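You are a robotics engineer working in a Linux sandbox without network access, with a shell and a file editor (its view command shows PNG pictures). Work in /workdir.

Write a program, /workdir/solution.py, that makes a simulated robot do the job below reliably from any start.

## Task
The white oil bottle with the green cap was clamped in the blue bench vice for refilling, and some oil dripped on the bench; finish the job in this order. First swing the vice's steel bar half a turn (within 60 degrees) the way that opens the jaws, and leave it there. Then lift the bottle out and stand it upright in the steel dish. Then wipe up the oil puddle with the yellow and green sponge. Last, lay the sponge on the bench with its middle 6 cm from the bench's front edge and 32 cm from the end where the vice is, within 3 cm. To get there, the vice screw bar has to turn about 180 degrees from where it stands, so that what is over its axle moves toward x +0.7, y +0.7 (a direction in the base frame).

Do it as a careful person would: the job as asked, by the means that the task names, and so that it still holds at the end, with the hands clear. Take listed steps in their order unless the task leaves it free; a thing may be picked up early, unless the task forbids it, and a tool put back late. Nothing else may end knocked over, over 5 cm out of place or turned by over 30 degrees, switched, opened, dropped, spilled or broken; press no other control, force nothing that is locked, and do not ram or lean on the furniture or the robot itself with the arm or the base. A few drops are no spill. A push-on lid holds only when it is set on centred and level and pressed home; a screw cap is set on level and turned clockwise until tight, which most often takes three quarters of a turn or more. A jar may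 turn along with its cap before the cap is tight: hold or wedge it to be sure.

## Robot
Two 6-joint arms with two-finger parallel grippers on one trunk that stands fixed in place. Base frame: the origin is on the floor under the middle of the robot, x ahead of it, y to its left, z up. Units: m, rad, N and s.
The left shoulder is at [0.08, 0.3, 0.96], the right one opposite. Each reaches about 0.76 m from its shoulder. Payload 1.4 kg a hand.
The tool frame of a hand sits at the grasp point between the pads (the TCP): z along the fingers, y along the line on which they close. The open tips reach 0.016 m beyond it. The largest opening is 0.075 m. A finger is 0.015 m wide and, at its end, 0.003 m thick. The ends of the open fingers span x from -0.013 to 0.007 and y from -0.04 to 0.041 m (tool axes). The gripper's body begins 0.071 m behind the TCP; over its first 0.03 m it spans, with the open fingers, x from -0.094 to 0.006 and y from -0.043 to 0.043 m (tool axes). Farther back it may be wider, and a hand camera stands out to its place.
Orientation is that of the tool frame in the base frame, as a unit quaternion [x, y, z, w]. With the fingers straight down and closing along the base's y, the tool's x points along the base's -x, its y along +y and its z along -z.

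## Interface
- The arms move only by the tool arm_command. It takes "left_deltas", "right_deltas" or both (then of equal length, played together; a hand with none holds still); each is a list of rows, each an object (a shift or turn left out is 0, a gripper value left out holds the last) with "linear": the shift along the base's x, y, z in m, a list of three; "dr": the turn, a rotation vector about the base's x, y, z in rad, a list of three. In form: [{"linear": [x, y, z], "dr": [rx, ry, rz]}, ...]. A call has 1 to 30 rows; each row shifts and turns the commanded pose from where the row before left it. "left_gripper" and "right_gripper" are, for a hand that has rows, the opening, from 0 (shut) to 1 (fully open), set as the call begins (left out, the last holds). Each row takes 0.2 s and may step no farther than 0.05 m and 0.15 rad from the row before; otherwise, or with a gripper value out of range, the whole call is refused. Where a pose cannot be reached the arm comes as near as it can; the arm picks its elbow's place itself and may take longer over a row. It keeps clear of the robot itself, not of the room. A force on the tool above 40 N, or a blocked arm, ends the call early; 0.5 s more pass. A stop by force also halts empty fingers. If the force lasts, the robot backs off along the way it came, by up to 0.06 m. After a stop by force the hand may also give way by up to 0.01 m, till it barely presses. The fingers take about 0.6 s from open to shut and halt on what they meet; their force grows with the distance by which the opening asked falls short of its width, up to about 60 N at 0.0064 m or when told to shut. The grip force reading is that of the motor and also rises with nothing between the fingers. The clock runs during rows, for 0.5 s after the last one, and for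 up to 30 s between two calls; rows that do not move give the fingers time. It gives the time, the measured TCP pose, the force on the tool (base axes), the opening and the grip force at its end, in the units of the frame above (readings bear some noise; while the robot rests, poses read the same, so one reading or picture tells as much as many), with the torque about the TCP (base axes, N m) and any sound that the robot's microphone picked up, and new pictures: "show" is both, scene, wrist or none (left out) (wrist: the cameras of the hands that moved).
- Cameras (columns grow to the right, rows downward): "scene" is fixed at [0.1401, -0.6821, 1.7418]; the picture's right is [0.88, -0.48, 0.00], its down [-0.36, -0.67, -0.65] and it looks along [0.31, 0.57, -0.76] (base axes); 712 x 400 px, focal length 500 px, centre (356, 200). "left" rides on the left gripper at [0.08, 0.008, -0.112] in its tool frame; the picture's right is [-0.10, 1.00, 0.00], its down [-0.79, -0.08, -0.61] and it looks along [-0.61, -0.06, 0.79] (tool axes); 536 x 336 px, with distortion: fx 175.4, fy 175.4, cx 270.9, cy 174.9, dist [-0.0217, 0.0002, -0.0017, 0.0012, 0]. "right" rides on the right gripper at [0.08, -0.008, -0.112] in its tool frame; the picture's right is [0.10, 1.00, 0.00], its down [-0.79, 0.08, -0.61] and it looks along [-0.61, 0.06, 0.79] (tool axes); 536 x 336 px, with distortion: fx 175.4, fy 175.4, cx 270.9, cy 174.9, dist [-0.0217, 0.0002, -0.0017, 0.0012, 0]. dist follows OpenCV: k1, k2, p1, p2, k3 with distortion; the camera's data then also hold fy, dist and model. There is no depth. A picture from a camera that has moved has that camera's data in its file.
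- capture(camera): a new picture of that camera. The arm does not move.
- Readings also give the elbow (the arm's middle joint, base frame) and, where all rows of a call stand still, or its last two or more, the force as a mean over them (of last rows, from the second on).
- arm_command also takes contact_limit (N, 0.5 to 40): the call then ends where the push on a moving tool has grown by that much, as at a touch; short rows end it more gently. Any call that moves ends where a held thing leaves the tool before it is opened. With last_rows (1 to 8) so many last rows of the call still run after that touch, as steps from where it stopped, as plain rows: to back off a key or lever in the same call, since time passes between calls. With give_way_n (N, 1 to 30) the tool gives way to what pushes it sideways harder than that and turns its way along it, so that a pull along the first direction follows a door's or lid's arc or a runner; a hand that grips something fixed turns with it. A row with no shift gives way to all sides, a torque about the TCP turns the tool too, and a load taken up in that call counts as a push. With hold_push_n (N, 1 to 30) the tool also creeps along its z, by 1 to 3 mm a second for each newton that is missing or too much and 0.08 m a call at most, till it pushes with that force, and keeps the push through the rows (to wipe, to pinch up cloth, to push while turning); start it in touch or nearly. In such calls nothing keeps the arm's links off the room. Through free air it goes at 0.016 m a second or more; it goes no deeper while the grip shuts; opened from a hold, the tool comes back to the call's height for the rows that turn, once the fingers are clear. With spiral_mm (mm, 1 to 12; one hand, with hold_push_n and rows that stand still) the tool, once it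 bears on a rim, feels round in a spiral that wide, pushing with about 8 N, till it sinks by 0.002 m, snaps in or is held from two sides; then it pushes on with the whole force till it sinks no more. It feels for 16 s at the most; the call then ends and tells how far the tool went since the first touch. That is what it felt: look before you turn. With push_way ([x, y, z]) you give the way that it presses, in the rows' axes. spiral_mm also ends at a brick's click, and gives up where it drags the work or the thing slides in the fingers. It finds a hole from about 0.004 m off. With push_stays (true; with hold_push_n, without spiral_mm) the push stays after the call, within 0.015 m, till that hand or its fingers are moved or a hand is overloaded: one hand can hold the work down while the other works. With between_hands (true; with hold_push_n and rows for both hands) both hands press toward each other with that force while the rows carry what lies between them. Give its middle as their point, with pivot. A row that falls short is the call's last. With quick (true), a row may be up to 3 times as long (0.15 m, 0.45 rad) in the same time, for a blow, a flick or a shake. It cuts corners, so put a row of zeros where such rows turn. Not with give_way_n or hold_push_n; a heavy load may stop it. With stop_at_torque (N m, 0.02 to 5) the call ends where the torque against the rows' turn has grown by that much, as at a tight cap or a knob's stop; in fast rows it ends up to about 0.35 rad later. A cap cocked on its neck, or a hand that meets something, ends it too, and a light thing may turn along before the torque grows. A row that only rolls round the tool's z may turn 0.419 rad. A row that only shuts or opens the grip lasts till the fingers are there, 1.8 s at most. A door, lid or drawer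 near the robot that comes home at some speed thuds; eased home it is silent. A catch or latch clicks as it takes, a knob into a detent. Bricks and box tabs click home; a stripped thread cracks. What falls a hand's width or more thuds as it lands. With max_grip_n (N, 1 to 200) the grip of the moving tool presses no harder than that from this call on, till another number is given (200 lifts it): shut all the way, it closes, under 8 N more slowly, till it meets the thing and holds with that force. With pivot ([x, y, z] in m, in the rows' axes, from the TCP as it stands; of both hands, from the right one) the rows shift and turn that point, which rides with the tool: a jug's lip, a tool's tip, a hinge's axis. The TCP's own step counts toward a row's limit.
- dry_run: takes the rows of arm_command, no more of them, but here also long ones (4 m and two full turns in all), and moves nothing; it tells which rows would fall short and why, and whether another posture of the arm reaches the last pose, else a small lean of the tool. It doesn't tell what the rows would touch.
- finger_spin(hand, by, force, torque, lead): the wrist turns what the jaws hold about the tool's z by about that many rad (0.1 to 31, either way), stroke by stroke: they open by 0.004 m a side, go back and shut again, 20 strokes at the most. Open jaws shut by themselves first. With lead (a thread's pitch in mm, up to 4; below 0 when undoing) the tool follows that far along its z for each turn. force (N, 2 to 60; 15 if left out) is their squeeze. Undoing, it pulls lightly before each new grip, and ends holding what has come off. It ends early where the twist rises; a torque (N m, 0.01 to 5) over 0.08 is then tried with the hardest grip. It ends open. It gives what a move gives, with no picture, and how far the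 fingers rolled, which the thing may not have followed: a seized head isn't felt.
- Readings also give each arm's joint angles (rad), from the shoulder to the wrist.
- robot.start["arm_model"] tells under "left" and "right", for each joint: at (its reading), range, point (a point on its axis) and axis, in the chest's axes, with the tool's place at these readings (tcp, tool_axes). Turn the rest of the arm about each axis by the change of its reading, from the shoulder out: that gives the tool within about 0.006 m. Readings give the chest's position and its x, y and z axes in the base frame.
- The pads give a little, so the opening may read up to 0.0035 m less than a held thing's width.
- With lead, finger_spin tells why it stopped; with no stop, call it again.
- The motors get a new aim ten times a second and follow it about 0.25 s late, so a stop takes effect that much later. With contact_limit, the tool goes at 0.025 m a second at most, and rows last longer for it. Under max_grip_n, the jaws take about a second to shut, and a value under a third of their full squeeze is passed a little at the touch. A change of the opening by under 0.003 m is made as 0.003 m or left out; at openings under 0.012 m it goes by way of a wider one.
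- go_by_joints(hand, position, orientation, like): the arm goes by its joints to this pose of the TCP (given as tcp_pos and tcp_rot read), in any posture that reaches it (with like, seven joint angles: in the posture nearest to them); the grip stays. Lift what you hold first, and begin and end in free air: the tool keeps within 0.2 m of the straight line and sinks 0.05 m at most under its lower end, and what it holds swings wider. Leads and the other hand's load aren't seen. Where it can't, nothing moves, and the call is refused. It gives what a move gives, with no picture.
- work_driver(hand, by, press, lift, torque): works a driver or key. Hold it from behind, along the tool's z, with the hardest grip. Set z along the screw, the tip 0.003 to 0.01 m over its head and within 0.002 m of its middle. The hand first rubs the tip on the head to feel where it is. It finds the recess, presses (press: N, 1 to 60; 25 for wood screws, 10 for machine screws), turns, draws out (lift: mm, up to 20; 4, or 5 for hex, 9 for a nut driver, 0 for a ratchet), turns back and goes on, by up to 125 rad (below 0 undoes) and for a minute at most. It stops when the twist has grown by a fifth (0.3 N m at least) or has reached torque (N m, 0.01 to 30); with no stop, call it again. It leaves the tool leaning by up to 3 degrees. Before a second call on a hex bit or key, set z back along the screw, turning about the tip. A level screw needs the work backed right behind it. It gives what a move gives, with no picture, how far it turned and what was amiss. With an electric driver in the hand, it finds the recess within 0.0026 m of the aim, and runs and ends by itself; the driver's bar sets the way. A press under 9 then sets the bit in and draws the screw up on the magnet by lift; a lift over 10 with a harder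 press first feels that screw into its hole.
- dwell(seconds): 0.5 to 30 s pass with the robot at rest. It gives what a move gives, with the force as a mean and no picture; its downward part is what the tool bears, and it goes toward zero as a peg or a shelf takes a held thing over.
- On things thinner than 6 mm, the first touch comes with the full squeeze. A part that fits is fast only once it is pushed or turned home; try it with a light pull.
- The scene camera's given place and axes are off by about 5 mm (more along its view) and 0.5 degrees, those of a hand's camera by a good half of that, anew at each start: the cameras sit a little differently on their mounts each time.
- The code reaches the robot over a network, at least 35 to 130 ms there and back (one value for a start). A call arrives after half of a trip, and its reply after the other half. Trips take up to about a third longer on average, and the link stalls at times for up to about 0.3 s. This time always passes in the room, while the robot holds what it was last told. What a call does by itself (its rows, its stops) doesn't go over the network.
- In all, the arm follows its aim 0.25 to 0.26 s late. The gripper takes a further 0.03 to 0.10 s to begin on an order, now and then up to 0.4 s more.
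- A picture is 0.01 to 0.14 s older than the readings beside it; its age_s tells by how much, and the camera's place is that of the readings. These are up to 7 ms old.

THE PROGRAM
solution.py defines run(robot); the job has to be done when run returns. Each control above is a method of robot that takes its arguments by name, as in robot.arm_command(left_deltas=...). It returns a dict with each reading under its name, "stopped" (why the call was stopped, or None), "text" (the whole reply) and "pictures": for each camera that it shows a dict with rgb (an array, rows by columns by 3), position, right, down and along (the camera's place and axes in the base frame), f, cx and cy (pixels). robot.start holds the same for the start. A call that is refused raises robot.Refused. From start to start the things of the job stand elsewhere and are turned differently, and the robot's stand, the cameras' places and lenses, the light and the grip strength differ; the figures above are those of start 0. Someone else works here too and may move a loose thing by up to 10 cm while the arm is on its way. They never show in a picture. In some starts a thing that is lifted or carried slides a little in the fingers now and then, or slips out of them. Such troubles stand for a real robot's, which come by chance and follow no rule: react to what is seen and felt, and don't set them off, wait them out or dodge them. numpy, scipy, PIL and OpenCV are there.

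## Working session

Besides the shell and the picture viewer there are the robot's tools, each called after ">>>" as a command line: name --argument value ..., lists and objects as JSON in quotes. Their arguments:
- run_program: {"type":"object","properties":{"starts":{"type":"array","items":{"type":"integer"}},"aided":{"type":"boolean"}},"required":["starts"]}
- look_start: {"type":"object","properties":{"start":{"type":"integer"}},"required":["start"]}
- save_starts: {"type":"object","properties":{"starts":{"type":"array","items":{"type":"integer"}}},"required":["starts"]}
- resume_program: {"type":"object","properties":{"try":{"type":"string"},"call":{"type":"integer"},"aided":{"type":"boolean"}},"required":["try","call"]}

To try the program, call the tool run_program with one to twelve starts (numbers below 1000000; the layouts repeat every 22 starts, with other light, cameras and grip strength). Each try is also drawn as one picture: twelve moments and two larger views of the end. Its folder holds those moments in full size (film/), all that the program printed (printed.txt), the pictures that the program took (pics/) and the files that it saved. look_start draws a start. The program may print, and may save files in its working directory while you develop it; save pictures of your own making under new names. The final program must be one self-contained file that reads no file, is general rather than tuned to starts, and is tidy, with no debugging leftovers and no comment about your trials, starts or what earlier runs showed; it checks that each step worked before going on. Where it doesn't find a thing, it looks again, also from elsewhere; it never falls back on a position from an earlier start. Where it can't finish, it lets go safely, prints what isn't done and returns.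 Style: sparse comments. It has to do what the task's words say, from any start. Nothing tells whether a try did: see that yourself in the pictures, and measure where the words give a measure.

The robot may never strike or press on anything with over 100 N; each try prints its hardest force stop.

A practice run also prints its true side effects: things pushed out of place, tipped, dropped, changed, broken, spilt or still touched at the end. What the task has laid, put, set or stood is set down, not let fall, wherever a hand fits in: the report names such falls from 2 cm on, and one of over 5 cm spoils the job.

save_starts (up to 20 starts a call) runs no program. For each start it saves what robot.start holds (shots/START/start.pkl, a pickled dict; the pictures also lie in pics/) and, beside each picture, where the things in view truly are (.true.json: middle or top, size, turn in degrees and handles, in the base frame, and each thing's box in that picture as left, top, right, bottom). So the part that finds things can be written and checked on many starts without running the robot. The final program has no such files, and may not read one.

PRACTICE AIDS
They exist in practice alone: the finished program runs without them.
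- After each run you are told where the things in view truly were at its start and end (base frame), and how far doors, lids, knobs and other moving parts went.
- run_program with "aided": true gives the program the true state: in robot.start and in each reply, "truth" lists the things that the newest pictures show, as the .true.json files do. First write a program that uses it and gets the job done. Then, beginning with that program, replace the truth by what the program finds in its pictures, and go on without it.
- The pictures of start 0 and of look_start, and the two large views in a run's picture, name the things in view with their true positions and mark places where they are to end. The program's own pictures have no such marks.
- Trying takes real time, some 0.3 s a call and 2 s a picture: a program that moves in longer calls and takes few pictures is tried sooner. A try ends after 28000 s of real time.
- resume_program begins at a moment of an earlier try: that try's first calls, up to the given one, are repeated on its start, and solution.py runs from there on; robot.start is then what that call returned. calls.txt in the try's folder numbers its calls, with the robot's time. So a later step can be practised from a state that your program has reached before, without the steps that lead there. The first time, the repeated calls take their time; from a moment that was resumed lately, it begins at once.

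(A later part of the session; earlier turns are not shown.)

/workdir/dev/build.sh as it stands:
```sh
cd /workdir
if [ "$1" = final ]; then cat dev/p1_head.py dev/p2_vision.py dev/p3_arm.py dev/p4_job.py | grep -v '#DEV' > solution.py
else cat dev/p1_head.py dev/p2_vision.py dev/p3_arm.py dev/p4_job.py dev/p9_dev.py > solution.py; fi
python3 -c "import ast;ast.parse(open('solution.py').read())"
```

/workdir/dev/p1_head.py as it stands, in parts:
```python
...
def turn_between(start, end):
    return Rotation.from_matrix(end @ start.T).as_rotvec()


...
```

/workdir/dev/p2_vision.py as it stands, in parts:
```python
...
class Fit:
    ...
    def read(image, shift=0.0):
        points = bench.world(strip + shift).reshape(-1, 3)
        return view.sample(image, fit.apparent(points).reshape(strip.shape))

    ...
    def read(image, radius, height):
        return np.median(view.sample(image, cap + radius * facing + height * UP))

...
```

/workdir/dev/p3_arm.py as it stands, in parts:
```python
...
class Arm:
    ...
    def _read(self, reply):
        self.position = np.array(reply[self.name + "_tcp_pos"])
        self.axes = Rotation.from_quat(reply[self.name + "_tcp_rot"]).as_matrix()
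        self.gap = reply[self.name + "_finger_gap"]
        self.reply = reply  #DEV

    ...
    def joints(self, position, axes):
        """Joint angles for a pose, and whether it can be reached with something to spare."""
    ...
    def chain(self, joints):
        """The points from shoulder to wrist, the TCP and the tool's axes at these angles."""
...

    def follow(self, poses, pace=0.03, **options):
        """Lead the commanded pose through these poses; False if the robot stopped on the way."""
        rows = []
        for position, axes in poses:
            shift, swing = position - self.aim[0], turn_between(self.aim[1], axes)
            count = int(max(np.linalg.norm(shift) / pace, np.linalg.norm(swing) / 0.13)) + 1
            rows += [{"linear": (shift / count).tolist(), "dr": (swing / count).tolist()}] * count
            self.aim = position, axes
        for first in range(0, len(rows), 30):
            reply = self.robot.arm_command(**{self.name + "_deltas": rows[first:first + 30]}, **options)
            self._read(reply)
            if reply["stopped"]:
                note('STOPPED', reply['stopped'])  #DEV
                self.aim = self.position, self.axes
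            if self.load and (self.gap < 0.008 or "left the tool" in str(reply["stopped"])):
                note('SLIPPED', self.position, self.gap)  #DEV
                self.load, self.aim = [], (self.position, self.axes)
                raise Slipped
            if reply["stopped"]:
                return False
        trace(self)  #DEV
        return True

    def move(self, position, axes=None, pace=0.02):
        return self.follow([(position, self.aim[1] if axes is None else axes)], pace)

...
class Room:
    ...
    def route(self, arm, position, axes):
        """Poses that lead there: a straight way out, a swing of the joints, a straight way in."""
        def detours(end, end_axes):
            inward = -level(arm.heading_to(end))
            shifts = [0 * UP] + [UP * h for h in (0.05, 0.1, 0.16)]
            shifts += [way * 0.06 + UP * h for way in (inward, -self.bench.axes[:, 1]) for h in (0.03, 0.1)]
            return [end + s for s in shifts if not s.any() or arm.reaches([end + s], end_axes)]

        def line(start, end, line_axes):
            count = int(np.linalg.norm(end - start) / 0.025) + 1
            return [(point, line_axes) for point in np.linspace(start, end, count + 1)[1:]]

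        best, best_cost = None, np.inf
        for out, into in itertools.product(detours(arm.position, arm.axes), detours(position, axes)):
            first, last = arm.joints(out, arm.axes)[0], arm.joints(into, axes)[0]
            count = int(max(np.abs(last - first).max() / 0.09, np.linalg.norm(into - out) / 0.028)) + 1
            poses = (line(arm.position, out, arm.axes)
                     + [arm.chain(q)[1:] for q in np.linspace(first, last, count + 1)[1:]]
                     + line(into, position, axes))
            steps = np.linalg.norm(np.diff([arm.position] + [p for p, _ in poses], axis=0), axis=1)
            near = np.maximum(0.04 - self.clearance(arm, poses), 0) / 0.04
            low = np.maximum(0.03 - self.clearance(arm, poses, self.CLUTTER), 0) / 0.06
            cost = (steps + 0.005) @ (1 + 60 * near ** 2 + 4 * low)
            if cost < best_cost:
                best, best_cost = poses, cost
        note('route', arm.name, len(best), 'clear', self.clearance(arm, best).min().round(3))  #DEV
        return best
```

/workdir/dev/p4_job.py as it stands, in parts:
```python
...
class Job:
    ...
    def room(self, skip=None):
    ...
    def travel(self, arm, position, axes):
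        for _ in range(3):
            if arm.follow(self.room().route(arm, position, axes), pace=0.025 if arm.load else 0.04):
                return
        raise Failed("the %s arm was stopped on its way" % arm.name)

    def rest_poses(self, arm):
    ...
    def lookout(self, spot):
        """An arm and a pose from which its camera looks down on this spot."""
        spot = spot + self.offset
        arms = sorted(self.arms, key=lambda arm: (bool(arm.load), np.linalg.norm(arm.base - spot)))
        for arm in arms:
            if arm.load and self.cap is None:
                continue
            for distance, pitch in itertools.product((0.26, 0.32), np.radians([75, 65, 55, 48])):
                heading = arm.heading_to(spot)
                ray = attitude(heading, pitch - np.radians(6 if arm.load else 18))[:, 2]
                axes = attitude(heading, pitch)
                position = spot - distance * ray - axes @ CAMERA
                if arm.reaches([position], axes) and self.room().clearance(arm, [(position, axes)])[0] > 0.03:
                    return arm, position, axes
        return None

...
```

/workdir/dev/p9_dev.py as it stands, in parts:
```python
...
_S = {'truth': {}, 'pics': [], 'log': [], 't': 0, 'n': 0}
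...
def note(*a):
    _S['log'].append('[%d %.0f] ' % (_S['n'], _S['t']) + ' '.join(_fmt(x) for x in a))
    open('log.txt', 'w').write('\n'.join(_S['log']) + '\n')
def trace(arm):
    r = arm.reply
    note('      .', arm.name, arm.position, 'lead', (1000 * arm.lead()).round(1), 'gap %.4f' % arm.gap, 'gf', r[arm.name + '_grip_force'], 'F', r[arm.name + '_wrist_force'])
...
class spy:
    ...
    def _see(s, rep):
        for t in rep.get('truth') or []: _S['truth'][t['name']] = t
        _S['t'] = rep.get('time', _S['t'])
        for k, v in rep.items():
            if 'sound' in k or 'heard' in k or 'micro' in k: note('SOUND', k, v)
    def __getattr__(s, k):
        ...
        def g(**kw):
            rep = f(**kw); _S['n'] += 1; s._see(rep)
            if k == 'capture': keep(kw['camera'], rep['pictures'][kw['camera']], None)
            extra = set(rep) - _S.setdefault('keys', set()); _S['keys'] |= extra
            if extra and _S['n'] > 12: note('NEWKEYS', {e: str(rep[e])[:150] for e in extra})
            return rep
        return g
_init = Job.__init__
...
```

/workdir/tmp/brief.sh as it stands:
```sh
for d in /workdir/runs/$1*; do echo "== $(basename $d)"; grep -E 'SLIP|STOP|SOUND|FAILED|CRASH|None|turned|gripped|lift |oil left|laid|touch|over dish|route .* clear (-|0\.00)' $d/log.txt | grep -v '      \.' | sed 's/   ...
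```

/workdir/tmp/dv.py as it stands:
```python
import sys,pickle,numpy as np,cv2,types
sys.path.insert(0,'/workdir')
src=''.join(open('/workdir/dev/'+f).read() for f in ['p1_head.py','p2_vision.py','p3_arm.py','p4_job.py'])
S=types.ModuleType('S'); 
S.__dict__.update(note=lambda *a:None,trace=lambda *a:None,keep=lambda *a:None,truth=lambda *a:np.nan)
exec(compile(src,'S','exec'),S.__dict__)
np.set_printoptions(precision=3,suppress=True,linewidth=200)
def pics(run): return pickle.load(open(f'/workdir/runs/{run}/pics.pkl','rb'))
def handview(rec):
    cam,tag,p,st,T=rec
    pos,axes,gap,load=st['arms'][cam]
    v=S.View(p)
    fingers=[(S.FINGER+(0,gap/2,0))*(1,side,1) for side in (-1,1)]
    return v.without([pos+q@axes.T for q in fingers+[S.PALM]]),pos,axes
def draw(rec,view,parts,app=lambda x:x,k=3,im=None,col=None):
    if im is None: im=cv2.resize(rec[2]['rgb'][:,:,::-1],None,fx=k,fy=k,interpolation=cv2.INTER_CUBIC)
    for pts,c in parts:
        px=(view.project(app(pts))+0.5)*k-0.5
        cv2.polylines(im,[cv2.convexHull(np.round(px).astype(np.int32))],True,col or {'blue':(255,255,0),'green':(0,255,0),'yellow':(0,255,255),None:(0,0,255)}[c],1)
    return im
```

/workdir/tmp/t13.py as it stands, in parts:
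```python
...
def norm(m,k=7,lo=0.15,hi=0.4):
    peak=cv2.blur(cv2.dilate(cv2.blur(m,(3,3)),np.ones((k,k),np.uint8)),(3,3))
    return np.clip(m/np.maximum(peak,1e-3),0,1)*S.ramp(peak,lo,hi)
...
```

View /workdir/tmp/v.png

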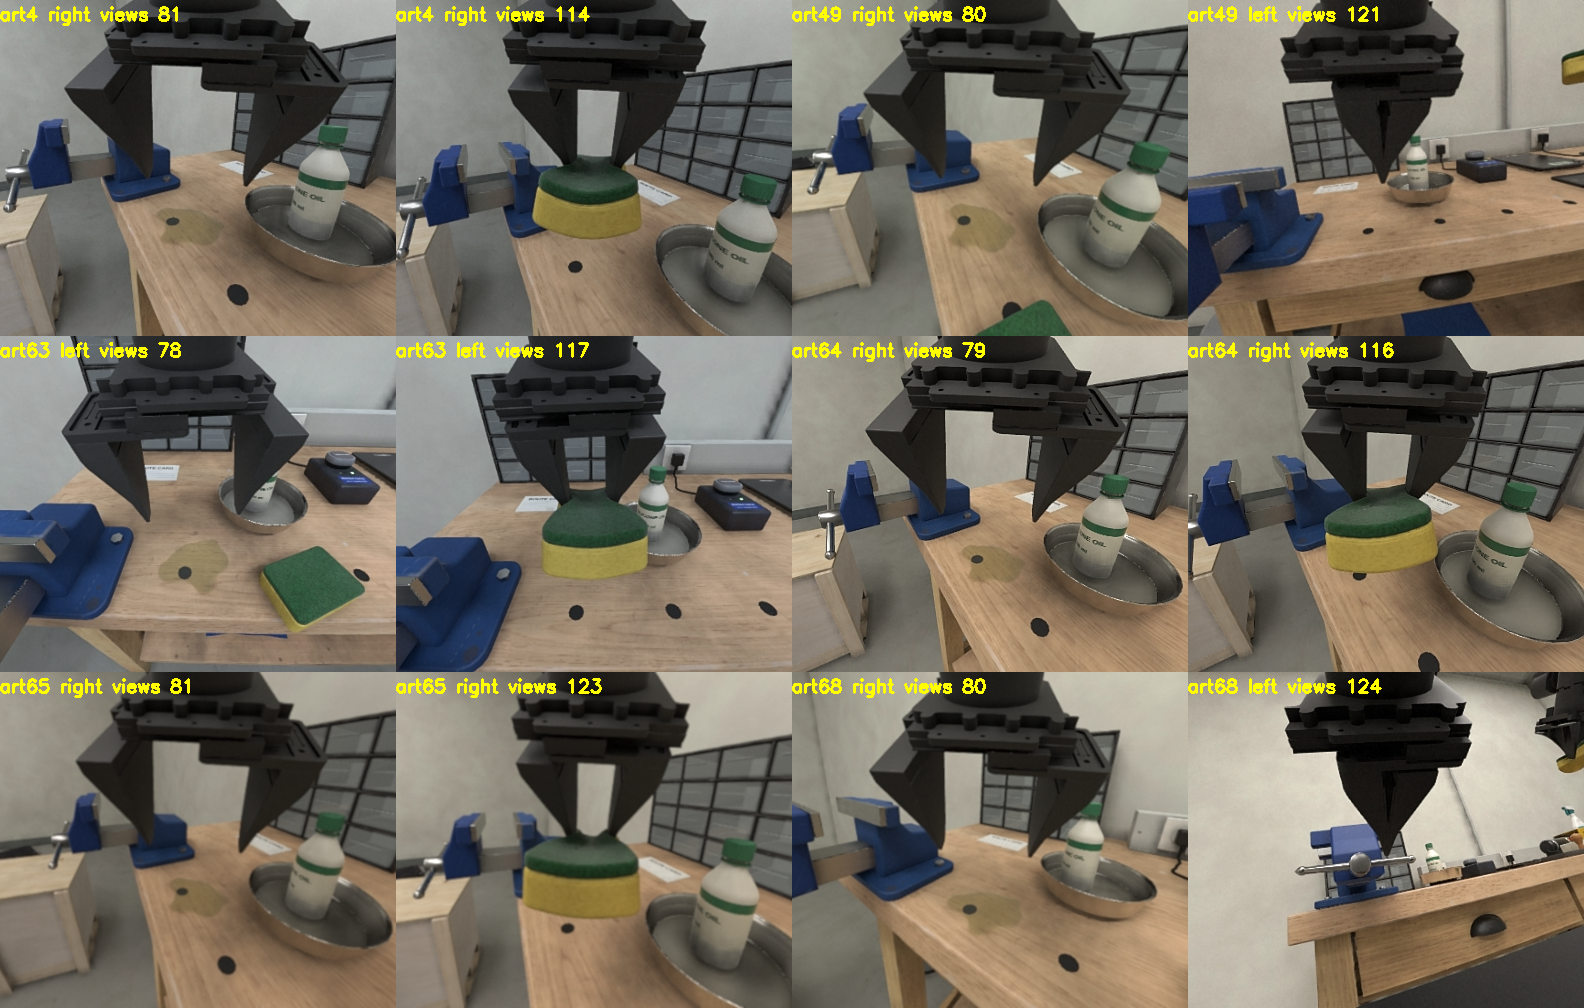

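```bash
cd /workdir && grep -E '^\[(2|3|4|11[89]|12[0-7]) ' runs/018_start68/log.txt | cut -c1-170; grep -E '^\[(119|12[0-2]) ' runs/018_start49/log.txt | cut -c1-170; cd tmp; python3 - <<'E'
from dv import *
P=pics('018_start68')
for rec in P:
    if rec[0]=='left' and rec[1].startswith('views'):
        print(rec[1],rec[3]['arms']['left'][:2],rec[2]['position'],rec[2]['along'])
E
```

```text
[2 4]       . right [ 0.396 -0.303  0.884] lead [0.  0.3 0. ] gap 0.0000 gf 38.600 F [-0.5, -0.7, -0.1]
[2 4] route left 15 clear -0.003
[3 8]       . left [0.323 0.369 1.103] lead [ 0.3  1.3 -3.2] gap 0.0000 gf 40.100 F [0.0, 1.3, 2.2]
[3 8] route right 12 clear 0.036
[4 11]       . right [ 0.327 -0.371  1.102] lead [-3.7  0.9 -2.5] gap 0.0000 gf 38.500 F [1.9, 0.7, 1.8]
[119 174]       . right [ 0.324 -0.373  1.101] lead [-1.1  2.7 -1.3] gap 0.0313 gf 9.500 F [2.1, 0.1, 2.0]
[120 174] oil view 0 0 1.000
[120 174] route left 26 clear 0.050
[122 177]       . left [0.238 0.156 0.926] lead [ 85.5 213.9 174.3] gap 0.0000 gf 40.900 F [-0.9, -2.8, 0.9]
[122 177] route left 21 clear 0.031
[123 178]       . left [0.236 0.156 0.921] lead [ 214.5 -104.8  103.2] gap 0.0000 gf 41.200 F [0.5, 0.4, 1.2]
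[124 178] route left 27 clear 0.052
[126 180]       . left [0.237 0.156 0.922] lead [ 86.4 214.  178.3] gap 0.0000 gf 41.200 F [-2.0, -2.2, 1.3]
[126 180] oil view 0 0 1.000
[126 180] oil left 0
[126 180] route right 20 clear 0.035
[119 169] oil view 0 0 0.827
[119 169] route left 20 clear 0.055
[120 174]       . left [ 0.478 -0.091  1.007] lead [-0.3 -3.6 -1.7] gap 0.0000 gf 36.000 F [-8.9, 8.9, -5.2]
[121 174] route left 20 clear 0.057
[122 179]       . left [0.325 0.372 1.102] lead [-2.4 -1.1 -1.8] gap 0.0000 gf 34.800 F [1.8, -0.4, 2.8]
[122 179] oil view 0 0 1.000
[122 179] oil left 0
[122 179] route right 17 clear 0.031
views 124 (array([0.236, 0.155, 0.921]), array([[-0.308,  0.137,  0.942],
       [ 0.067,  0.99 , -0.122],
       [-0.949,  0.025, -0.314]])) [0.108 0.182 0.881] [ 0.923 -0.198  0.33 ]
```

View /workdir/runs/018_start68/film.png

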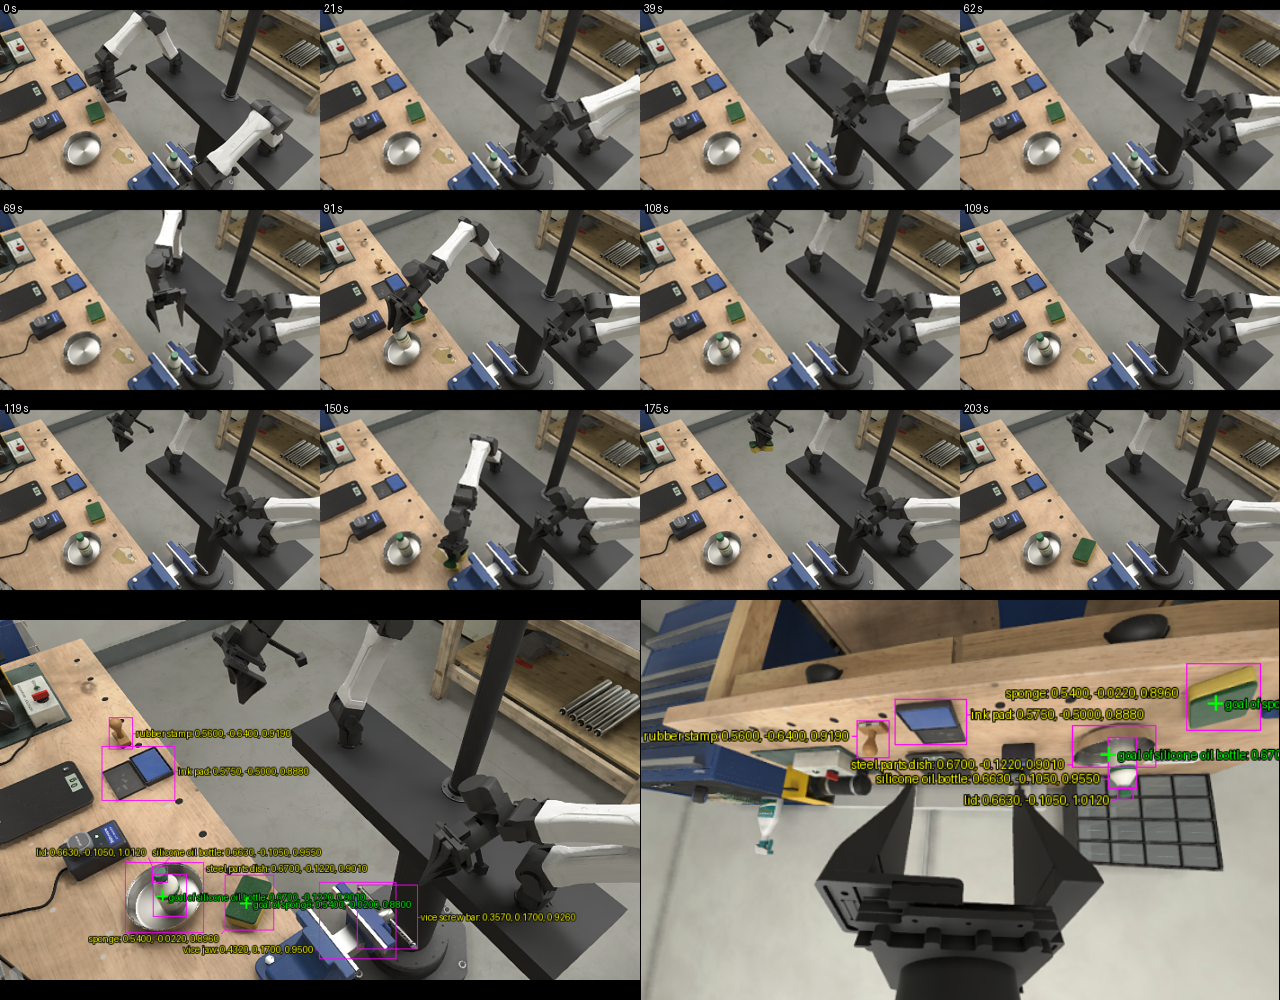

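```bash
cd /workdir && grep -v 'peg' runs/018_start68/log.txt | sed -n 7,75p | sed 's/  */ /g; s/gap.*//' | cut -c1-150; for d in runs/01[3-8]*; do python3 - $d <<'E'
import sys,re,numpy as np
bad=[]
for l in open(sys.argv[1]+'/log.txt'):
    m=re.search(r'^\[(\d+) .*\. (left|right) \[.*?\] lead \[(.*?)\]',l)
    if m and np.linalg.norm([float(x) for x in m.group(3).split()])>60: bad.append(m.group(1)+m.group(2)[0])
if bad: print(sys.argv[1],bad)
E
done
```

```text
[5 11] survey [0.477 0.177 0.88 ] -89.901 front -0.002 dish [ 0.667 -0.109 0.88 ] sponge [ 0.543 -0.25 0.88 ]
[5 11] bar plan left 0 30
[5 11] route left 17 clear 0.044
[6 16] . left [0.281 0.177 1.013] lead [ 0.9 0.5 -1.7] 
[7 16] vice fit [-1.3 -8.6 4.1] [ 0.8 1.2 -2.6] 0.932 0.909 score 0.970
[7 16] bar angle 1.500 end -0.127 hub err [-4.8 -1.4 4.1] TRUE 0.000
[7 16] route left 8 clear 0.022
[8 19] . left [0.305 0.219 0.976] lead [ 0.2 -0.5 -4.3] 
[9 20] . left [0.352 0.22 0.964] lead [ 4. -2.1 4.2] 
[10 21] . left [0.358 0.218 0.973] lead [ 2.1 -1.2 3.3] 
[11 22] . left [0.357 0.224 0.964] lead [ 0.9 0.2 -1.1] 
[12 24] . left [0.357 0.228 0.953] lead [-0.1 0.9 -3.2] 
[13 25] . left [0.357 0.23 0.941] lead [-0.6 1.2 -4.9] 
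[14 26] . left [0.361 0.229 0.934] lead [ -5.7 1.9 -11.7] 
[15 27] . left [0.361 0.227 0.924] lead [-10.7 3.2 -16.2] 
[16 28] . left [0.36 0.225 0.915] lead [-14.8 3.3 -20.7] 
[17 29] . left [0.359 0.221 0.904] lead [-17.7 3.2 -22.9] 
[18 31] . left [0.355 0.214 0.891] lead [-17. 3. -21.5] 
[19 32] . left [0.351 0.204 0.876] lead [-12. 0.3 -14.8] 
[19 32] pushed 181.500 252.000 251.745 back -0.001 lead [-12. 0.3 -14.8]
[20 34] . left [0.307 0.21 0.894] lead [-2.3 1.3 -3.2] 
[20 34] route left 10 clear 0.037
[21 37] . left [0.28 0.169 1.014] lead [ 0.6 -0.3 1.4] 
[22 37] vice fit [-1.3 -2.6 -1.8] [-0.1 0.5 -3.8] 0.916 0.920 score 0.921
[22 37] bar angle 66.000 end -0.127 hub err [-5.1 -3.9 2.3] TRUE 64.200
[22 37] turned 64.500
[22 37] route left 7 clear 0.024
[23 39] . left [0.303 0.113 0.965] lead [ 0.7 -1.4 -2.2] 
[24 41] . left [0.352 0.112 0.958] lead [ 3.5 -2.4 1.7] 
[25 42] . left [0.357 0.11 0.965] lead [ 1.8 -0.7 -0.7] 
[26 43] . left [0.356 0.119 0.969] lead [ 1.2 -0.3 4.2] 
[27 44] . left [0.356 0.126 0.981] lead [ 0.6 -0.2 4.2] 
[28 45] . left [0.354 0.133 0.988] lead [2. 4.9 5.2] 
[29 46] . left [0.355 0.143 0.994] lead [1.8 8. 3.5] 
[30 48] . left [0.355 0.158 0.997] lead [1.6 8.3 1.1] 
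[31 49] . left [0.356 0.172 0.997] lead [ 1. 8.3 -1.1] 
[32 50] . left [0.355 0.185 0.995] lead [ 0.7 8.7 -3.8] 
[33 51] . left [0.356 0.198 0.99 ] lead [-0.8 7.6 -6.8] 
[34 52] . left [0.358 0.209 0.982] lead [ -4.1 6.9 -10.2] 
[35 54] . left [0.358 0.218 0.973] lead [ -7.4 5.6 -13.2] 
[36 55] . left [0.358 0.223 0.963] lead [-10.4 5.1 -16.9] 
[37 56] . left [0.357 0.227 0.953] lead [-12.9 4.7 -21.5] 
[38 57] . left [0.357 0.229 0.942] lead [-15.1 3.8 -22.7] 
[38 57] pushed 66.000 181.500 185.446 back -0.001 lead [-15.1 3.8 -22.7]
[39 59] . left [0.306 0.224 0.958] lead [-2.3 -0.1 -3.1] 
[39 59] route left 9 clear 0.041
[40 61] NEWKEYS {'left hand out of reach, approached as far as the arm can': "row 3 (row 3: the arm would meet the robot's body; short by 0.022 m and 
[40 61] . left [0.264 0.224 0.975] lead [ 14.4 -58.4 38.6] 
[41 61] vice fit [-1.3 1.2 -3.8] [ 0.4 -0.2 -3.2] 0.900 0.798 score 0.960
[41 61] bar angle 177.000 end -0.127 hub err [-4.3 -2.8 -1.5] TRUE 177.300
[41 61] turned 175.500
[41 61] route left 14 clear 0.042
[42 62] . left [0.264 0.224 0.975] lead [ 58.6 146.2 125.2] 
[43 62] dish [ 0.667 -0.109 0.88 ] err [-6.8 2.8 -1.5]
[44 62] find_bottle [0.45 0.183 1.061] 0.808
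[44 62] bottle [0.45 0.183 1.061] err [-5.7 -2.5 -1.5] 0
[44 62] route right 20 clear 0.037
[45 67] . right [0.42 0.097 1.103] lead [ 0.3 1.8 -0.5] 
[46 69] . right [0.422 0.099 1.106] lead [-1. 0.4 -3.1] 
[47 69] cap fit [17.3 9.4 -7.9] [-0.749 0.101 1.705] 0.862 1.000 err [11.7 7. -1.4]
[47 69] bottle plan right 12.000 20.678 strain 0
[48 70] . right [0.445 0.134 1.083] lead [ 1.4 2.5 -0.3] 
[49 70] cap fit [-0.3 2.8 2.9] [-0.6 2.3 0.7] 0.887 1.000 err [11.3 9.8 1.4]
[49 70] bottle plan right 14.000 20.489 strain 0
[50 72] . right [0.456 0.162 1.071] lead [ 0.8 2.3 -3.2] 
[51 73] . right [0.465 0.184 1.063] lead [-0.7 2.9 -4.2] 
[52 76] . right [0.465 0.184 1.064] lead [-0.6 2.8 -4.3] 
[52 76] gripped 0.021 31.400 [ 1.375 -0.501 1.075]
[53 78] . right [0.466 0.183 1.073] lead [-2.9 4.9 8.3] 
runs/013_start21 ['41l', '42l']
runs/014_start48 ['33l', '34l', '35l', '53l', '54l', '55l', '69l', '70l', '71l', '85l', '86l', '99l', '100l', '101l']
runs/014_start52 ['32l', '33l', '34l', '52l', '53l', '54l', '67l', '68l', '69l', '83l', '84l', '85l', '99l', '100l', '101l']
runs/014_start56 ['40l', '41l', '42l', '56l', '57l', '71l', '72l', '84l', '85l', '86l', '98l', '99l', '100l']
runs/016_start68 ['41l', '43l', '125l']
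runs/017_start2 ['40l', '42l', '66l', '75l', '78l', '82l']
runs/018_start68 ['40l', '42l', '77l', '122l', '123l', '126l', '141l']
```

```bash
cd /workdir && grep -h 'NEWKEYS.*reach' runs/*/log.txt | cut -c1-300; grep -h -E '^\[(39|4[0-3]) ' runs/013_start21/log.txt | cut -c1-200; cat > dev/e5.py <<'E'
import numpy as np
from scipy.spatial.transform import Rotation as Rot
def run(robot):
    s=robot.start
    print(s['left_tcp_pos'],s['left_joint angles'],s['left_elbow'])
    for d in ([-0.02,-0.02,0.01],):
        r=robot.dry_run(left_deltas=[{'linear':d}]*4); print(r['text'])
        r=robot.arm_command(left_deltas=[{'linear':d}]*4); print(r['text']); print({k:v for k,v in r.items() if k not in ('text','pictures','truth')})
        r=robot.arm_command(left_deltas=[{'linear':[0,0,0]}]*2); print(r['left_tcp_pos'])
        r=robot.arm_command(left_deltas=[{'linear':[0.01,0,0.01]}]*2); print(r['left_tcp_pos'],r['text'][:300])
E
cp dev/e5.py solution.py
```

```text
[41 57] NEWKEYS {'left hand out of reach, approached as far as the arm can': "row 3 (row 3: the arm would meet the robot's body; short by 0.016 m and 0.0 rad)"}
[57 86] NEWKEYS {'right hand out of reach, approached as far as the arm can': 'row 2 (row 2: joint 3 at its end (1 is at the shoulder); short by 0.024 m and 0.0 rad)'}
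[58 85] NEWKEYS {'right hand out of reach, approached as far as the arm can': 'row 1 (row 1: the arm is stretched; short by 0.008 m and 0.017 rad)'}
[41 61] NEWKEYS {'left hand out of reach, approached as far as the arm can': "row 3 (row 3: the arm would meet the robot's body; short by 0.018 m and 0.0 rad)"}
[40 60] NEWKEYS {'left hand out of reach, approached as far as the arm can': "row 3 (row 3: the arm would meet the robot's body; short by 0.02 m and 0.0 rad)"}
[40 61] NEWKEYS {'left hand out of reach, approached as far as the arm can': "row 3 (row 3: the arm would meet the robot's body; short by 0.022 m and 0.0 rad)"}
[39 56]       . left [0.652 0.145 0.975] lead [ 15.2  23.7 -34.1] gap 0.0000 gf 42.400 F [-7.7, -0.2, 8.0]
[39 56]       . peg 139 60 6 lead [ 15.  24. -34.] 143.300
[40 57]       . left [0.652 0.146 0.974] lead [ 17.   27.2 -46.4] gap 0.0000 gf 42.000 F [-10.9, 1.9, 10.2]
[40 57]       . peg 140 60 6 lead [ 17.  27. -46.] 143.700
[41 58]       . left [0.652 0.146 0.973] lead [ 18.6  30.6 -58.4] gap 0.0000 gf 42.400 F [-19.9, 2.5, 10.9]
[41 58]       . peg 141 59 6 lead [ 19.  31. -58.] 143.800
[42 59]       . left [0.653 0.146 0.972] lead [ 20.3  34.2 -70.3] gap 0.0000 gf 42.200 F [-17.0, 3.2, 14.2]
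[42 59]       . peg 142 59 6 lead [ 20.  34. -70.] 143.900
[42 59] pushed 73.500 177.000 155.091 lead [ 20.3  34.2 -70.3]
[43 63]       . left [0.606 0.176 0.974] lead [-1.6  1.4  5.3] gap 0.0000 gf 42.500 F [9.9, -1.3, 0.5]
[43 63] route left 6 clear 0.037
```

>>> resume_program --try "018_start68" --call 39 --aided true

```text
start 68: the program ran to its end; ended at 63 s after 4 calls; force stops 0; side effects: sponge was laid on the spill, not wiped over it; picture: runs/019_start68/film.png
truly, at the start (base frame, m): vice screw bar middle [0.36, 0.17, 0.926], turned to 2880.0 degrees (shut 0.0, open 200.0); silicone oil bottle middle [0.455, 0.175, 1.004], turned -90.0 degrees; steel parts dish middle [0.67, -0.122, 0.901], turned -177.0 degrees; sponge middle [0.546, -0.263, 0.896]; side bench top top [0.788, -0.57, 0.88], turned -90.0 degrees; vice jaw middle [0.435, 0.17, 0.95], slid to 0.048 (shut 0.0, open 0.08); lid middle [0.455, 0.175, 1.061], turned -90.0 degrees; ink pad middle [0.575, -0.5, 0.888], turned -90.0 degrees; battery charger middle [0.74, -0.32, 0.904], turned -90.0 degrees; spare battery pack middle [0.76, -0.32, 0.927], turned -90.0 degrees; rubber stamp middle [0.56, -0.64, 0.919], turned -90.0 degrees; left side bench drawer middle [0.708, -0.127, 0.741], slid to 0.0 (shut 0.0, open 0.385); parts scale tare button middle [0.714, -0.605, 0.899], slid to -0.0 (shut 0.0, open 0.002)
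truly, at the end (base frame, m): vice screw bar middle [0.357, 0.17, 0.926], turned to 3057.3 degrees (shut 0.0, open 200.0); silicone oil bottle middle [0.452, 0.175, 1.004], turned -90.0 degrees; steel parts dish middle [0.67, -0.122, 0.901], turned -177.0 degrees; sponge middle [0.546, -0.263, 0.896]; side bench top top [0.788, -0.57, 0.88], turned -90.0 degrees; vice jaw middle [0.432, 0.17, 0.95], slid to 0.051 (shut 0.0, open 0.08); lid middle [0.452, 0.175, 1.061], turned -90.0 degrees; ink pad middle [0.575, -0.5, 0.888], turned -90.0 degrees; rubber stamp middle [0.56, -0.64, 0.919], turned -90.0 degrees
truly, parts that move: vice screw bar turns from 0 (shut) to 200 (open) degrees: 2880 at the start, 2880 to 3057.3 on the way, 3057.3 at the end; vice jaw slides from 0 (shut) to 80 (open) mm: 48 at the start, 48 to 51 on the way, 51 at the end; left side bench drawer slides from 0 (shut) to 385 (open) mm: 0 at the start, 0 to 0 on the way, 0 at the end; parts scale tare button slides from 0 (shut) to 2 (open) mm: -0 at the start, -0 to -0 on the way, -0 at the end
[0.306, 0.224, 0.9581] [0.548, -0.796, 0.0, 2.709, 0.241, 2.039, 0.298] [-0.0839, 0.3882, 1.1451]
every row is in reach
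time: 60.9
left_tcp_pos: [0.2214, 0.146, 0.9923]
left_tcp_rot: [0.0, 0.868, 0.0, 0.496]
left_wrist_force: [2.4, 3.3, -2.6]
left_ft_torque: [-0.02, 0.08, -0.1]
left_finger_gap: 0.0
left_grip_force: 41.0
left_joint angles: [1.314, -0.569, 0.0, 2.379, 0.925, 2.557, 1.094]
left_elbow: [0.0289, 0.4181, 1.182]
right_tcp_pos: [0.3254, -0.3723, 1.1005]
right_tcp_rot: [0.123, 0.93, -0.047, 0.342]
right_wrist_force: [0.3, 1.3, 0.9]
right_ft_torque: [-0.02, -0.08, -0.08]
right_finger_gap: 0.0
right_grip_force: 37.9
right_joint angles: [-0.264, -0.372, 0.0, 1.749, 1.059, 1.573, -0.003]
right_elbow: [-0.013, -0.2801, 1.2059]
left joints allow a turn about the tool's z of: [3.665, -0.873]
chest position: [0.0002, -0.0, 0.96]
chest axes: [[1.0, 0.0, 0.0], [0.0, 1.0, 0.0], [0.0, 0.0, 1.0]]
{'stopped': None, 'time': 60.9, 'left_tcp_pos': [0.2214, 0.146, 0.9923], 'left_tcp_rot': [0.0, 0.868, 0.0, 0.496], 'left_wrist_force': [2.4, 3.3, -2.6], 'left_ft_torque': [-0.02, 0.08, -0.1], 'left_finger_gap': 0.0, 'left_grip_force': 41.0, 'left_joint angles': [1.314, -0.569, 0.0, 2.379, 0.925, 2.557, 1.094], 'left_elbow': [0.0289, 0.4181, 1.182], 'right_tcp_pos': [0.3254, -0.3723, 1.1005], 'right_tcp_rot': [0.123, 0.93, -0.047, 0.342], 'right_wrist_force': [0.3, 1.3, 0.9], 'right_ft_torque': [-0.02, -0.08, -0.08], 'right_finger_gap': 0.0, 'right_grip_force': 37.9, 'right_joint angles': [-0.264, -0.372, 0.0, 1.749, 1.059, 1.573, -0.003], 'right_elbow': [-0.013, -0.2801, 1.2059], "left joints allow a turn about the tool's z of": [3.665, -0.873], 'chest position': [0.0002, -0.0, 0.96], 'chest axes': [[1.0, 0.0, 0.0], [0.0, 1.0, 0.0], [0.0, 0.0, 1.0]]}
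[0.2214, 0.1459, 0.9922]
[0.2422, 0.1474, 1.0117] time: 62.8
left_tcp_pos: [0.2422, 0.1474, 1.0117]
left_tcp_rot: [0.0, 0.866, 0.008, 0.499]
left_wrist_force: [-2.1, -1.0, -2.3]
left_ft_torque: [0.03, -0.05, 0.08]
left_finger_gap: 0.0
left_grip_force: 41.4
left_joint angles: [1.199, -0.574, 0.0, 2.327, 0.85, 2.517, 0.918]
left_elbow: [0.015, 0.4148
```

```bash
cd /workdir && python3 - <<'E'
s=open('dev/p3_arm.py').read()
old=s[s.index('    def follow('):s.index('    def move(')]
new='''    def _rows(self, poses, pace, swing_pace):
        rows = []
        for (start, start_axes), (end, end_axes) in zip([self.aim] + poses, poses):
            shift, swing = end - start, turn_between(start_axes, end_axes)
            count = int(max(np.linalg.norm(shift) / pace, np.linalg.norm(swing) / swing_pace)) + 1
            rows += [{"linear": (shift / count).tolist(), "dr": (swing / count).tolist()}] * count
        return rows

    def can_follow(self, poses):
        """Whether the arm gets through these poses without meeting the robot or its own limits."""
        picked = np.unique(np.linspace(0, len(poses) - 1, 25).round().astype(int))
        rows = self._rows([poses[i] for i in picked], 1.0, np.pi)
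        return "every row is in reach" in self.robot.dry_run(**{self.name + "_deltas": rows})["text"]

    def follow(self, poses, pace=0.03, **options):
        """Lead the commanded pose through these poses; False if the robot stopped on the way."""
        rows, lead = self._rows(poses, pace, 0.13), self.lead()
        self.aim = poses[-1]
        for first in range(0, len(rows), 30):
            reply = self.robot.arm_command(**{self.name + "_deltas": rows[first:first + 30]}, **options)
            self._read(reply)
            if reply["stopped"]:
                note('STOPPED', reply['stopped'])  #DEV
                self.aim = self.position, self.axes
            if self.load and (self.gap < 0.008 or "left the tool" in str(reply["stopped"])):
                note('SLIPPED', self.position, self.gap)  #DEV
                self.load, self.aim = [], (self.position, self.axes)
                raise Slipped
            if reply["stopped"]:
                return False
            if "out of reach" in reply["text"]:
                note('SHORT', [v for k, v in reply.items() if 'out of reach' in k])  #DEV
                self.aim = self.position + lead, self.axes
                break
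        trace(self)  #DEV
        return True

'''
s=s.replace(old,new)
old=s[s.index('        best, best_cost = None, np.inf\n'):]
new='''        routes = []
        for out, into in itertools.product(detours(arm.position, arm.axes), detours(position, axes)):
            first, last = arm.joints(out, arm.axes)[0], arm.joints(into, axes)[0]
            count = int(max(np.abs(last - first).max() / 0.09, np.linalg.norm(into - out) / 0.028)) + 1
            poses = (line(arm.position, out, arm.axes)
                     + [arm.chain(q)[1:] for q in np.linspace(first, last, count + 1)[1:]]
                     + line(into, position, axes))
            steps = np.linalg.norm(np.diff([arm.position] + [p for p, _ in poses], axis=0), axis=1)
            clearance = self.clearance(arm, poses)
            near = np.maximum(0.04 - clearance, 0) / 0.04
            low = np.maximum(0.03 - self.clearance(arm, poses, self.CLUTTER), 0) / 0.06
            routes.append(((steps + 0.005) @ (1 + 60 * near ** 2 + 4 * low), clearance.min(), poses))
        routes.sort(key=lambda route: route[0])
        safe = [poses for _, clearance, poses in routes if clearance > min(routes[0][1] - 0.002, 0.012)]
        best = next((poses for poses in safe[:30] if arm.can_follow(poses)), safe[0])
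        note('route', arm.name, len(best), 'clear', self.clearance(arm, best).min().round(3), 'CHOICE %d' % [p is best for p in safe].index(True) if best is not safe[0] else '')  #DEV
        return best
'''
s=s.replace(old,new)
open('dev/p3_arm.py','w').write(s)
s=open('dev/p4_job.py').read()
s=s.replace('''            if arm.follow(self.room().route(arm, position, axes), pace=0.025 if arm.load else 0.04):
                return
''','''            arm.follow(self.room().route(arm, position, axes), pace=0.025 if arm.load else 0.04)
            if np.linalg.norm(arm.position - position) < 0.045:
                return
''')
s=s.replace("np.radians(6 if arm.load else 18)","np.radians(2 if arm.load else 16)")
open('dev/p4_job.py','w').write(s)
s=open('dev/p9_dev.py').read()
s=s.replace("rep = f(**kw); _S['n'] += 1; s._see(rep)\n","rep = f(**kw); _S['n'] += 1; s._see(rep)\n            if k == 'dry_run':\n                if 'every row is in reach' not in rep['text']: note('DRY', rep['text'][:200].replace('\\n', ' | '))\n                return rep\n")
open('dev/p9_dev.py','w').write(s)
E
sed -i 's/SLIP|STOP|SOUND/SLIP|STOP|SHORT|DRY|CHOICE|SOUND/' tmp/brief.sh; sh dev/build.sh
```

```text
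(no output)
```

>>> run_program --starts '[68,46,41]' --aided true

```text
start 68: the program ran to its end; ended at 215 s after 166 calls; force stops 0; side effects: none; picture: runs/020_start68/film.png
truly, at the start (base frame, m): vice screw bar middle [0.36, 0.17, 0.926], turned to 2880.0 degrees (shut 0.0, open 200.0); silicone oil bottle middle [0.455, 0.175, 1.004], turned -90.0 degrees; steel parts dish middle [0.67, -0.122, 0.901], turned -177.0 degrees; sponge middle [0.546, -0.263, 0.896]; side bench top top [0.788, -0.57, 0.88], turned -90.0 degrees; vice jaw middle [0.435, 0.17, 0.95], slid to 0.048 (shut 0.0, open 0.08); lid middle [0.455, 0.175, 1.061], turned -90.0 degrees; ink pad middle [0.575, -0.5, 0.888], turned -90.0 degrees; battery charger middle [0.74, -0.32, 0.904], turned -90.0 degrees; spare battery pack middle [0.76, -0.32, 0.927], turned -90.0 degrees; rubber stamp middle [0.56, -0.64, 0.919], turned -90.0 degrees; left side bench drawer middle [0.708, -0.127, 0.741], slid to 0.0 (shut 0.0, open 0.385); parts scale tare button middle [0.714, -0.605, 0.899], slid to -0.0 (shut 0.0, open 0.002)
truly, at the end (base frame, m): vice screw bar middle [0.357, 0.17, 0.926], turned to 3055.3 degrees (shut 0.0, open 200.0); silicone oil bottle middle [0.662, -0.109, 0.955], turned -143.0 degrees; steel parts dish middle [0.67, -0.122, 0.901], turned -177.0 degrees; sponge middle [0.536, -0.027, 0.896]; side bench top top [0.788, -0.57, 0.88], turned -90.0 degrees; vice jaw middle [0.432, 0.17, 0.95], slid to 0.0509 (shut 0.0, open 0.08); ink pad middle [0.575, -0.5, 0.888], turned -90.0 degrees; rubber stamp middle [0.56, -0.64, 0.919], turned -90.0 degrees; lid middle [0.662, -0.109, 1.012], turned -143.0 degrees
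truly, parts that move: vice screw bar turns from 0 (shut) to 200 (open) degrees: 2880 at the start, 2880 to 3055.3 on the way, 3055.3 at the end; vice jaw slides from 0 (shut) to 80 (open) mm: 48 at the start, 48 to 50.9 on the way, 50.9 at the end; left side bench drawer slides from 0 (shut) to 385 (open) mm: 0 at the start, 0 to 0 on the way, 0 at the end; parts scale tare button slides from 0 (shut) to 2 (open) mm: -0 at the start, -0 to -0 on the way, -0 at the end; top right small parts cabinet drawer slides from 0 (shut) to 125 (open) mm: 0 at the start, 0 to 0 on the way, 0 at the end; second right small parts cabinet drawer slides from 0 (shut) to 125 (open) mm: 0 at the start, 0 to 0 on the way, 0 at the end; third right small parts cabinet drawer slides from 0 (shut) to 125 (open) mm: 0 at the start, 0 to 0 on the way, 0 at the end; second third small parts cabinet drawer slides from 0 (shut) to 125 (open) mm: 0 at the start, 0 to 0 on the way, 0 at the end

start 46: the program ran to its end; ended at 214 s after 164 calls; force stops 0; side effects: none; picture: runs/020_start46/film.png
truly, at the start (base frame, m): vice screw bar middle [0.36, 0.17, 0.926], turned to 2880.0 degrees (shut 0.0, open 200.0); silicone oil bottle middle [0.455, 0.175, 1.004], turned -90.0 degrees; steel parts dish middle [0.67, -0.122, 0.901], turned -177.0 degrees; sponge middle [0.546, -0.263, 0.896]; vice jaw middle [0.435, 0.17, 0.95], slid to 0.048 (shut 0.0, open 0.08); lid middle [0.455, 0.175, 1.061], turned -90.0 degrees; ink pad middle [0.575, -0.5, 0.888], turned -90.0 degrees; battery charger middle [0.74, -0.32, 0.904], turned -90.0 degrees; spare battery pack middle [0.76, -0.32, 0.927], turned -90.0 degrees; rubber stamp middle [0.56, -0.64, 0.919],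 turned -90.0 degrees; left side bench drawer middle [0.708, -0.127, 0.741], slid to 0.0 (shut 0.0, open 0.385); parts scale tare button middle [0.714, -0.605, 0.899], slid to -0.0 (shut 0.0, open 0.002); route card middle [0.8, 0.1, 0.881], turned -90.0 degrees
truly, at the end (base frame, m): vice screw bar middle [0.357, 0.17, 0.926], turned to 3052.7 degrees (shut 0.0, open 200.0); silicone oil bottle middle [0.674, -0.122, 0.955], turned -144.0 degrees; steel parts dish middle [0.67, -0.122, 0.901], turned -177.0 degrees; sponge middle [0.536, -0.014, 0.896]; side bench top top [0.788, -0.57, 0.88], turned -90.0 degrees; vice jaw middle [0.432, 0.17, 0.95], slid to 0.0509 (shut 0.0, open 0.08); ink pad middle [0.575, -0.5, 0.888], turned -90.0 degrees; rubber stamp middle [0.56, -0.64, 0.919], turned -90.0 degrees; lid middle [0.674, -0.122, 1.012], turned -144.0 degrees
truly, parts that move: vice screw bar turns from 0 (shut) to 200 (open) degrees: 2880 at the start, 2880 to 3052.7 on the way, 3052.7 at the end; vice jaw slides from 0 (shut) to 80 (open) mm: 48 at the start, 48 to 50.9 on the way, 50.9 at the end; left side bench drawer slides from 0 (shut) to 385 (open) mm: 0 at the start, 0 to 0 on the way, 0 at the end; parts scale tare button slides from 0 (shut) to 2 (open) mm: -0 at the start, -0 to -0 on the way, -0 at the end; top right small parts cabinet drawer slides from 0 (shut) to 125 (open) mm: 0 at the start, 0 to 0 on the way, 0 at the end; second right small parts cabinet drawer slides from 0 (shut) to 125 (open) mm: 0 at the start, 0 to 0 on the way, 0 at the end; top third small parts cabinet drawer slides from 0 (shut) to 125 (open) mm: 0 at the start, 0 to 0 on the way, 0 at the end; third right small parts cabinet drawer slides from 0 (shut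) to 125 (open) mm: 0 at the start, 0 to 0 on the way, 0 at the end

start 41: the program ran to its end; ended at 190 s after 149 calls; force stops 0; side effects: none; picture: runs/020_start41/film.png
truly, at the start (base frame, m): vice screw bar middle [0.31, 0.52, 0.926], turned to 2880.0 degrees (shut 0.0, open 200.0); silicone oil bottle middle [0.405, 0.525, 1.004], turned -90.0 degrees; steel parts dish middle [0.608, 0.223, 0.901], turned 83.0 degrees; sponge middle [0.462, 0.2, 0.896]; rubber stamp middle [0.51, -0.29, 0.919], turned -90.0 degrees; ink pad middle [0.525, -0.15, 0.888], turned -90.0 degrees; vice jaw middle [0.385, 0.52, 0.95], slid to 0.048 (shut 0.0, open 0.08); lid middle [0.405, 0.525, 1.061], turned -90.0 degrees; motor test switch middle [0.63, -0.5, 0.951], turned to 0.0 degrees (shut 0.0, open 60.0); right side bench drawer middle [0.658, -0.422, 0.741], slid to 0.0 (shut 0.0, open 0.385); parts scale middle [0.75, -0.2, 0.889], turned -90.0 degrees; motor test stand cord middle [0.789, -0.414, 0.889]; battery charger middle [0.69, 0.03, 0.904], turned -90.0 degrees
truly, at the end (base frame, m): vice screw bar middle [0.307, 0.52, 0.926], turned to 3047.1 degrees (shut 0.0, open 200.0); silicone oil bottle middle [0.606, 0.225, 0.955], turned -112.0 degrees; steel parts dish middle [0.608, 0.223, 0.901], turned 83.0 degrees; sponge middle [0.49, 0.324, 0.896]; side bench top top [0.738, -0.22, 0.88], turned -90.0 degrees; vice jaw middle [0.382, 0.52, 0.95], slid to 0.0508 (shut 0.0, open 0.08); rubber stamp middle [0.51, -0.29, 0.919], turned -90.0 degrees; lid middle [0.606, 0.225, 1.012], turned -112.0 degrees; ink pad middle [0.525, -0.15, 0.888], turned -90.0 degrees; motor test switch middle [0.63, -0.5, 0.951], turned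 to 0.0 degrees (shut 0.0, open 60.0); parts scale tare button middle [0.664, -0.255, 0.899], slid to -0.0 (shut 0.0, open 0.002)
truly, parts that move: vice screw bar turns from 0 (shut) to 200 (open) degrees: 2880 at the start, 2880 to 3047.1 on the way, 3047.1 at the end; vice jaw slides from 0 (shut) to 80 (open) mm: 48 at the start, 48 to 50.8 on the way, 50.8 at the end; motor test switch turns from 0 (shut) to 60 (open) degrees: 0 at the start, 0 to 0 on the way, 0 at the end; right side bench drawer slides from 0 (shut) to 385 (open) mm: 0 at the start, 0 to 0 on the way, 0 at the end; left side bench drawer slides from 0 (shut) to 385 (open) mm: 0 at the start, 0 to 0 on the way, 0 at the end; second right small parts cabinet drawer slides from 0 (shut) to 125 (open) mm: 0 at the start, 0 to 0 on the way, 0 at the end; top right small parts cabinet drawer slides from 0 (shut) to 125 (open) mm: 0 at the start, 0 to 0 on the way, 0 at the end; third right small parts cabinet drawer slides from 0 (shut) to 125 (open) mm: 0 at the start, 0 to 0 on the way, 0 at the end
```

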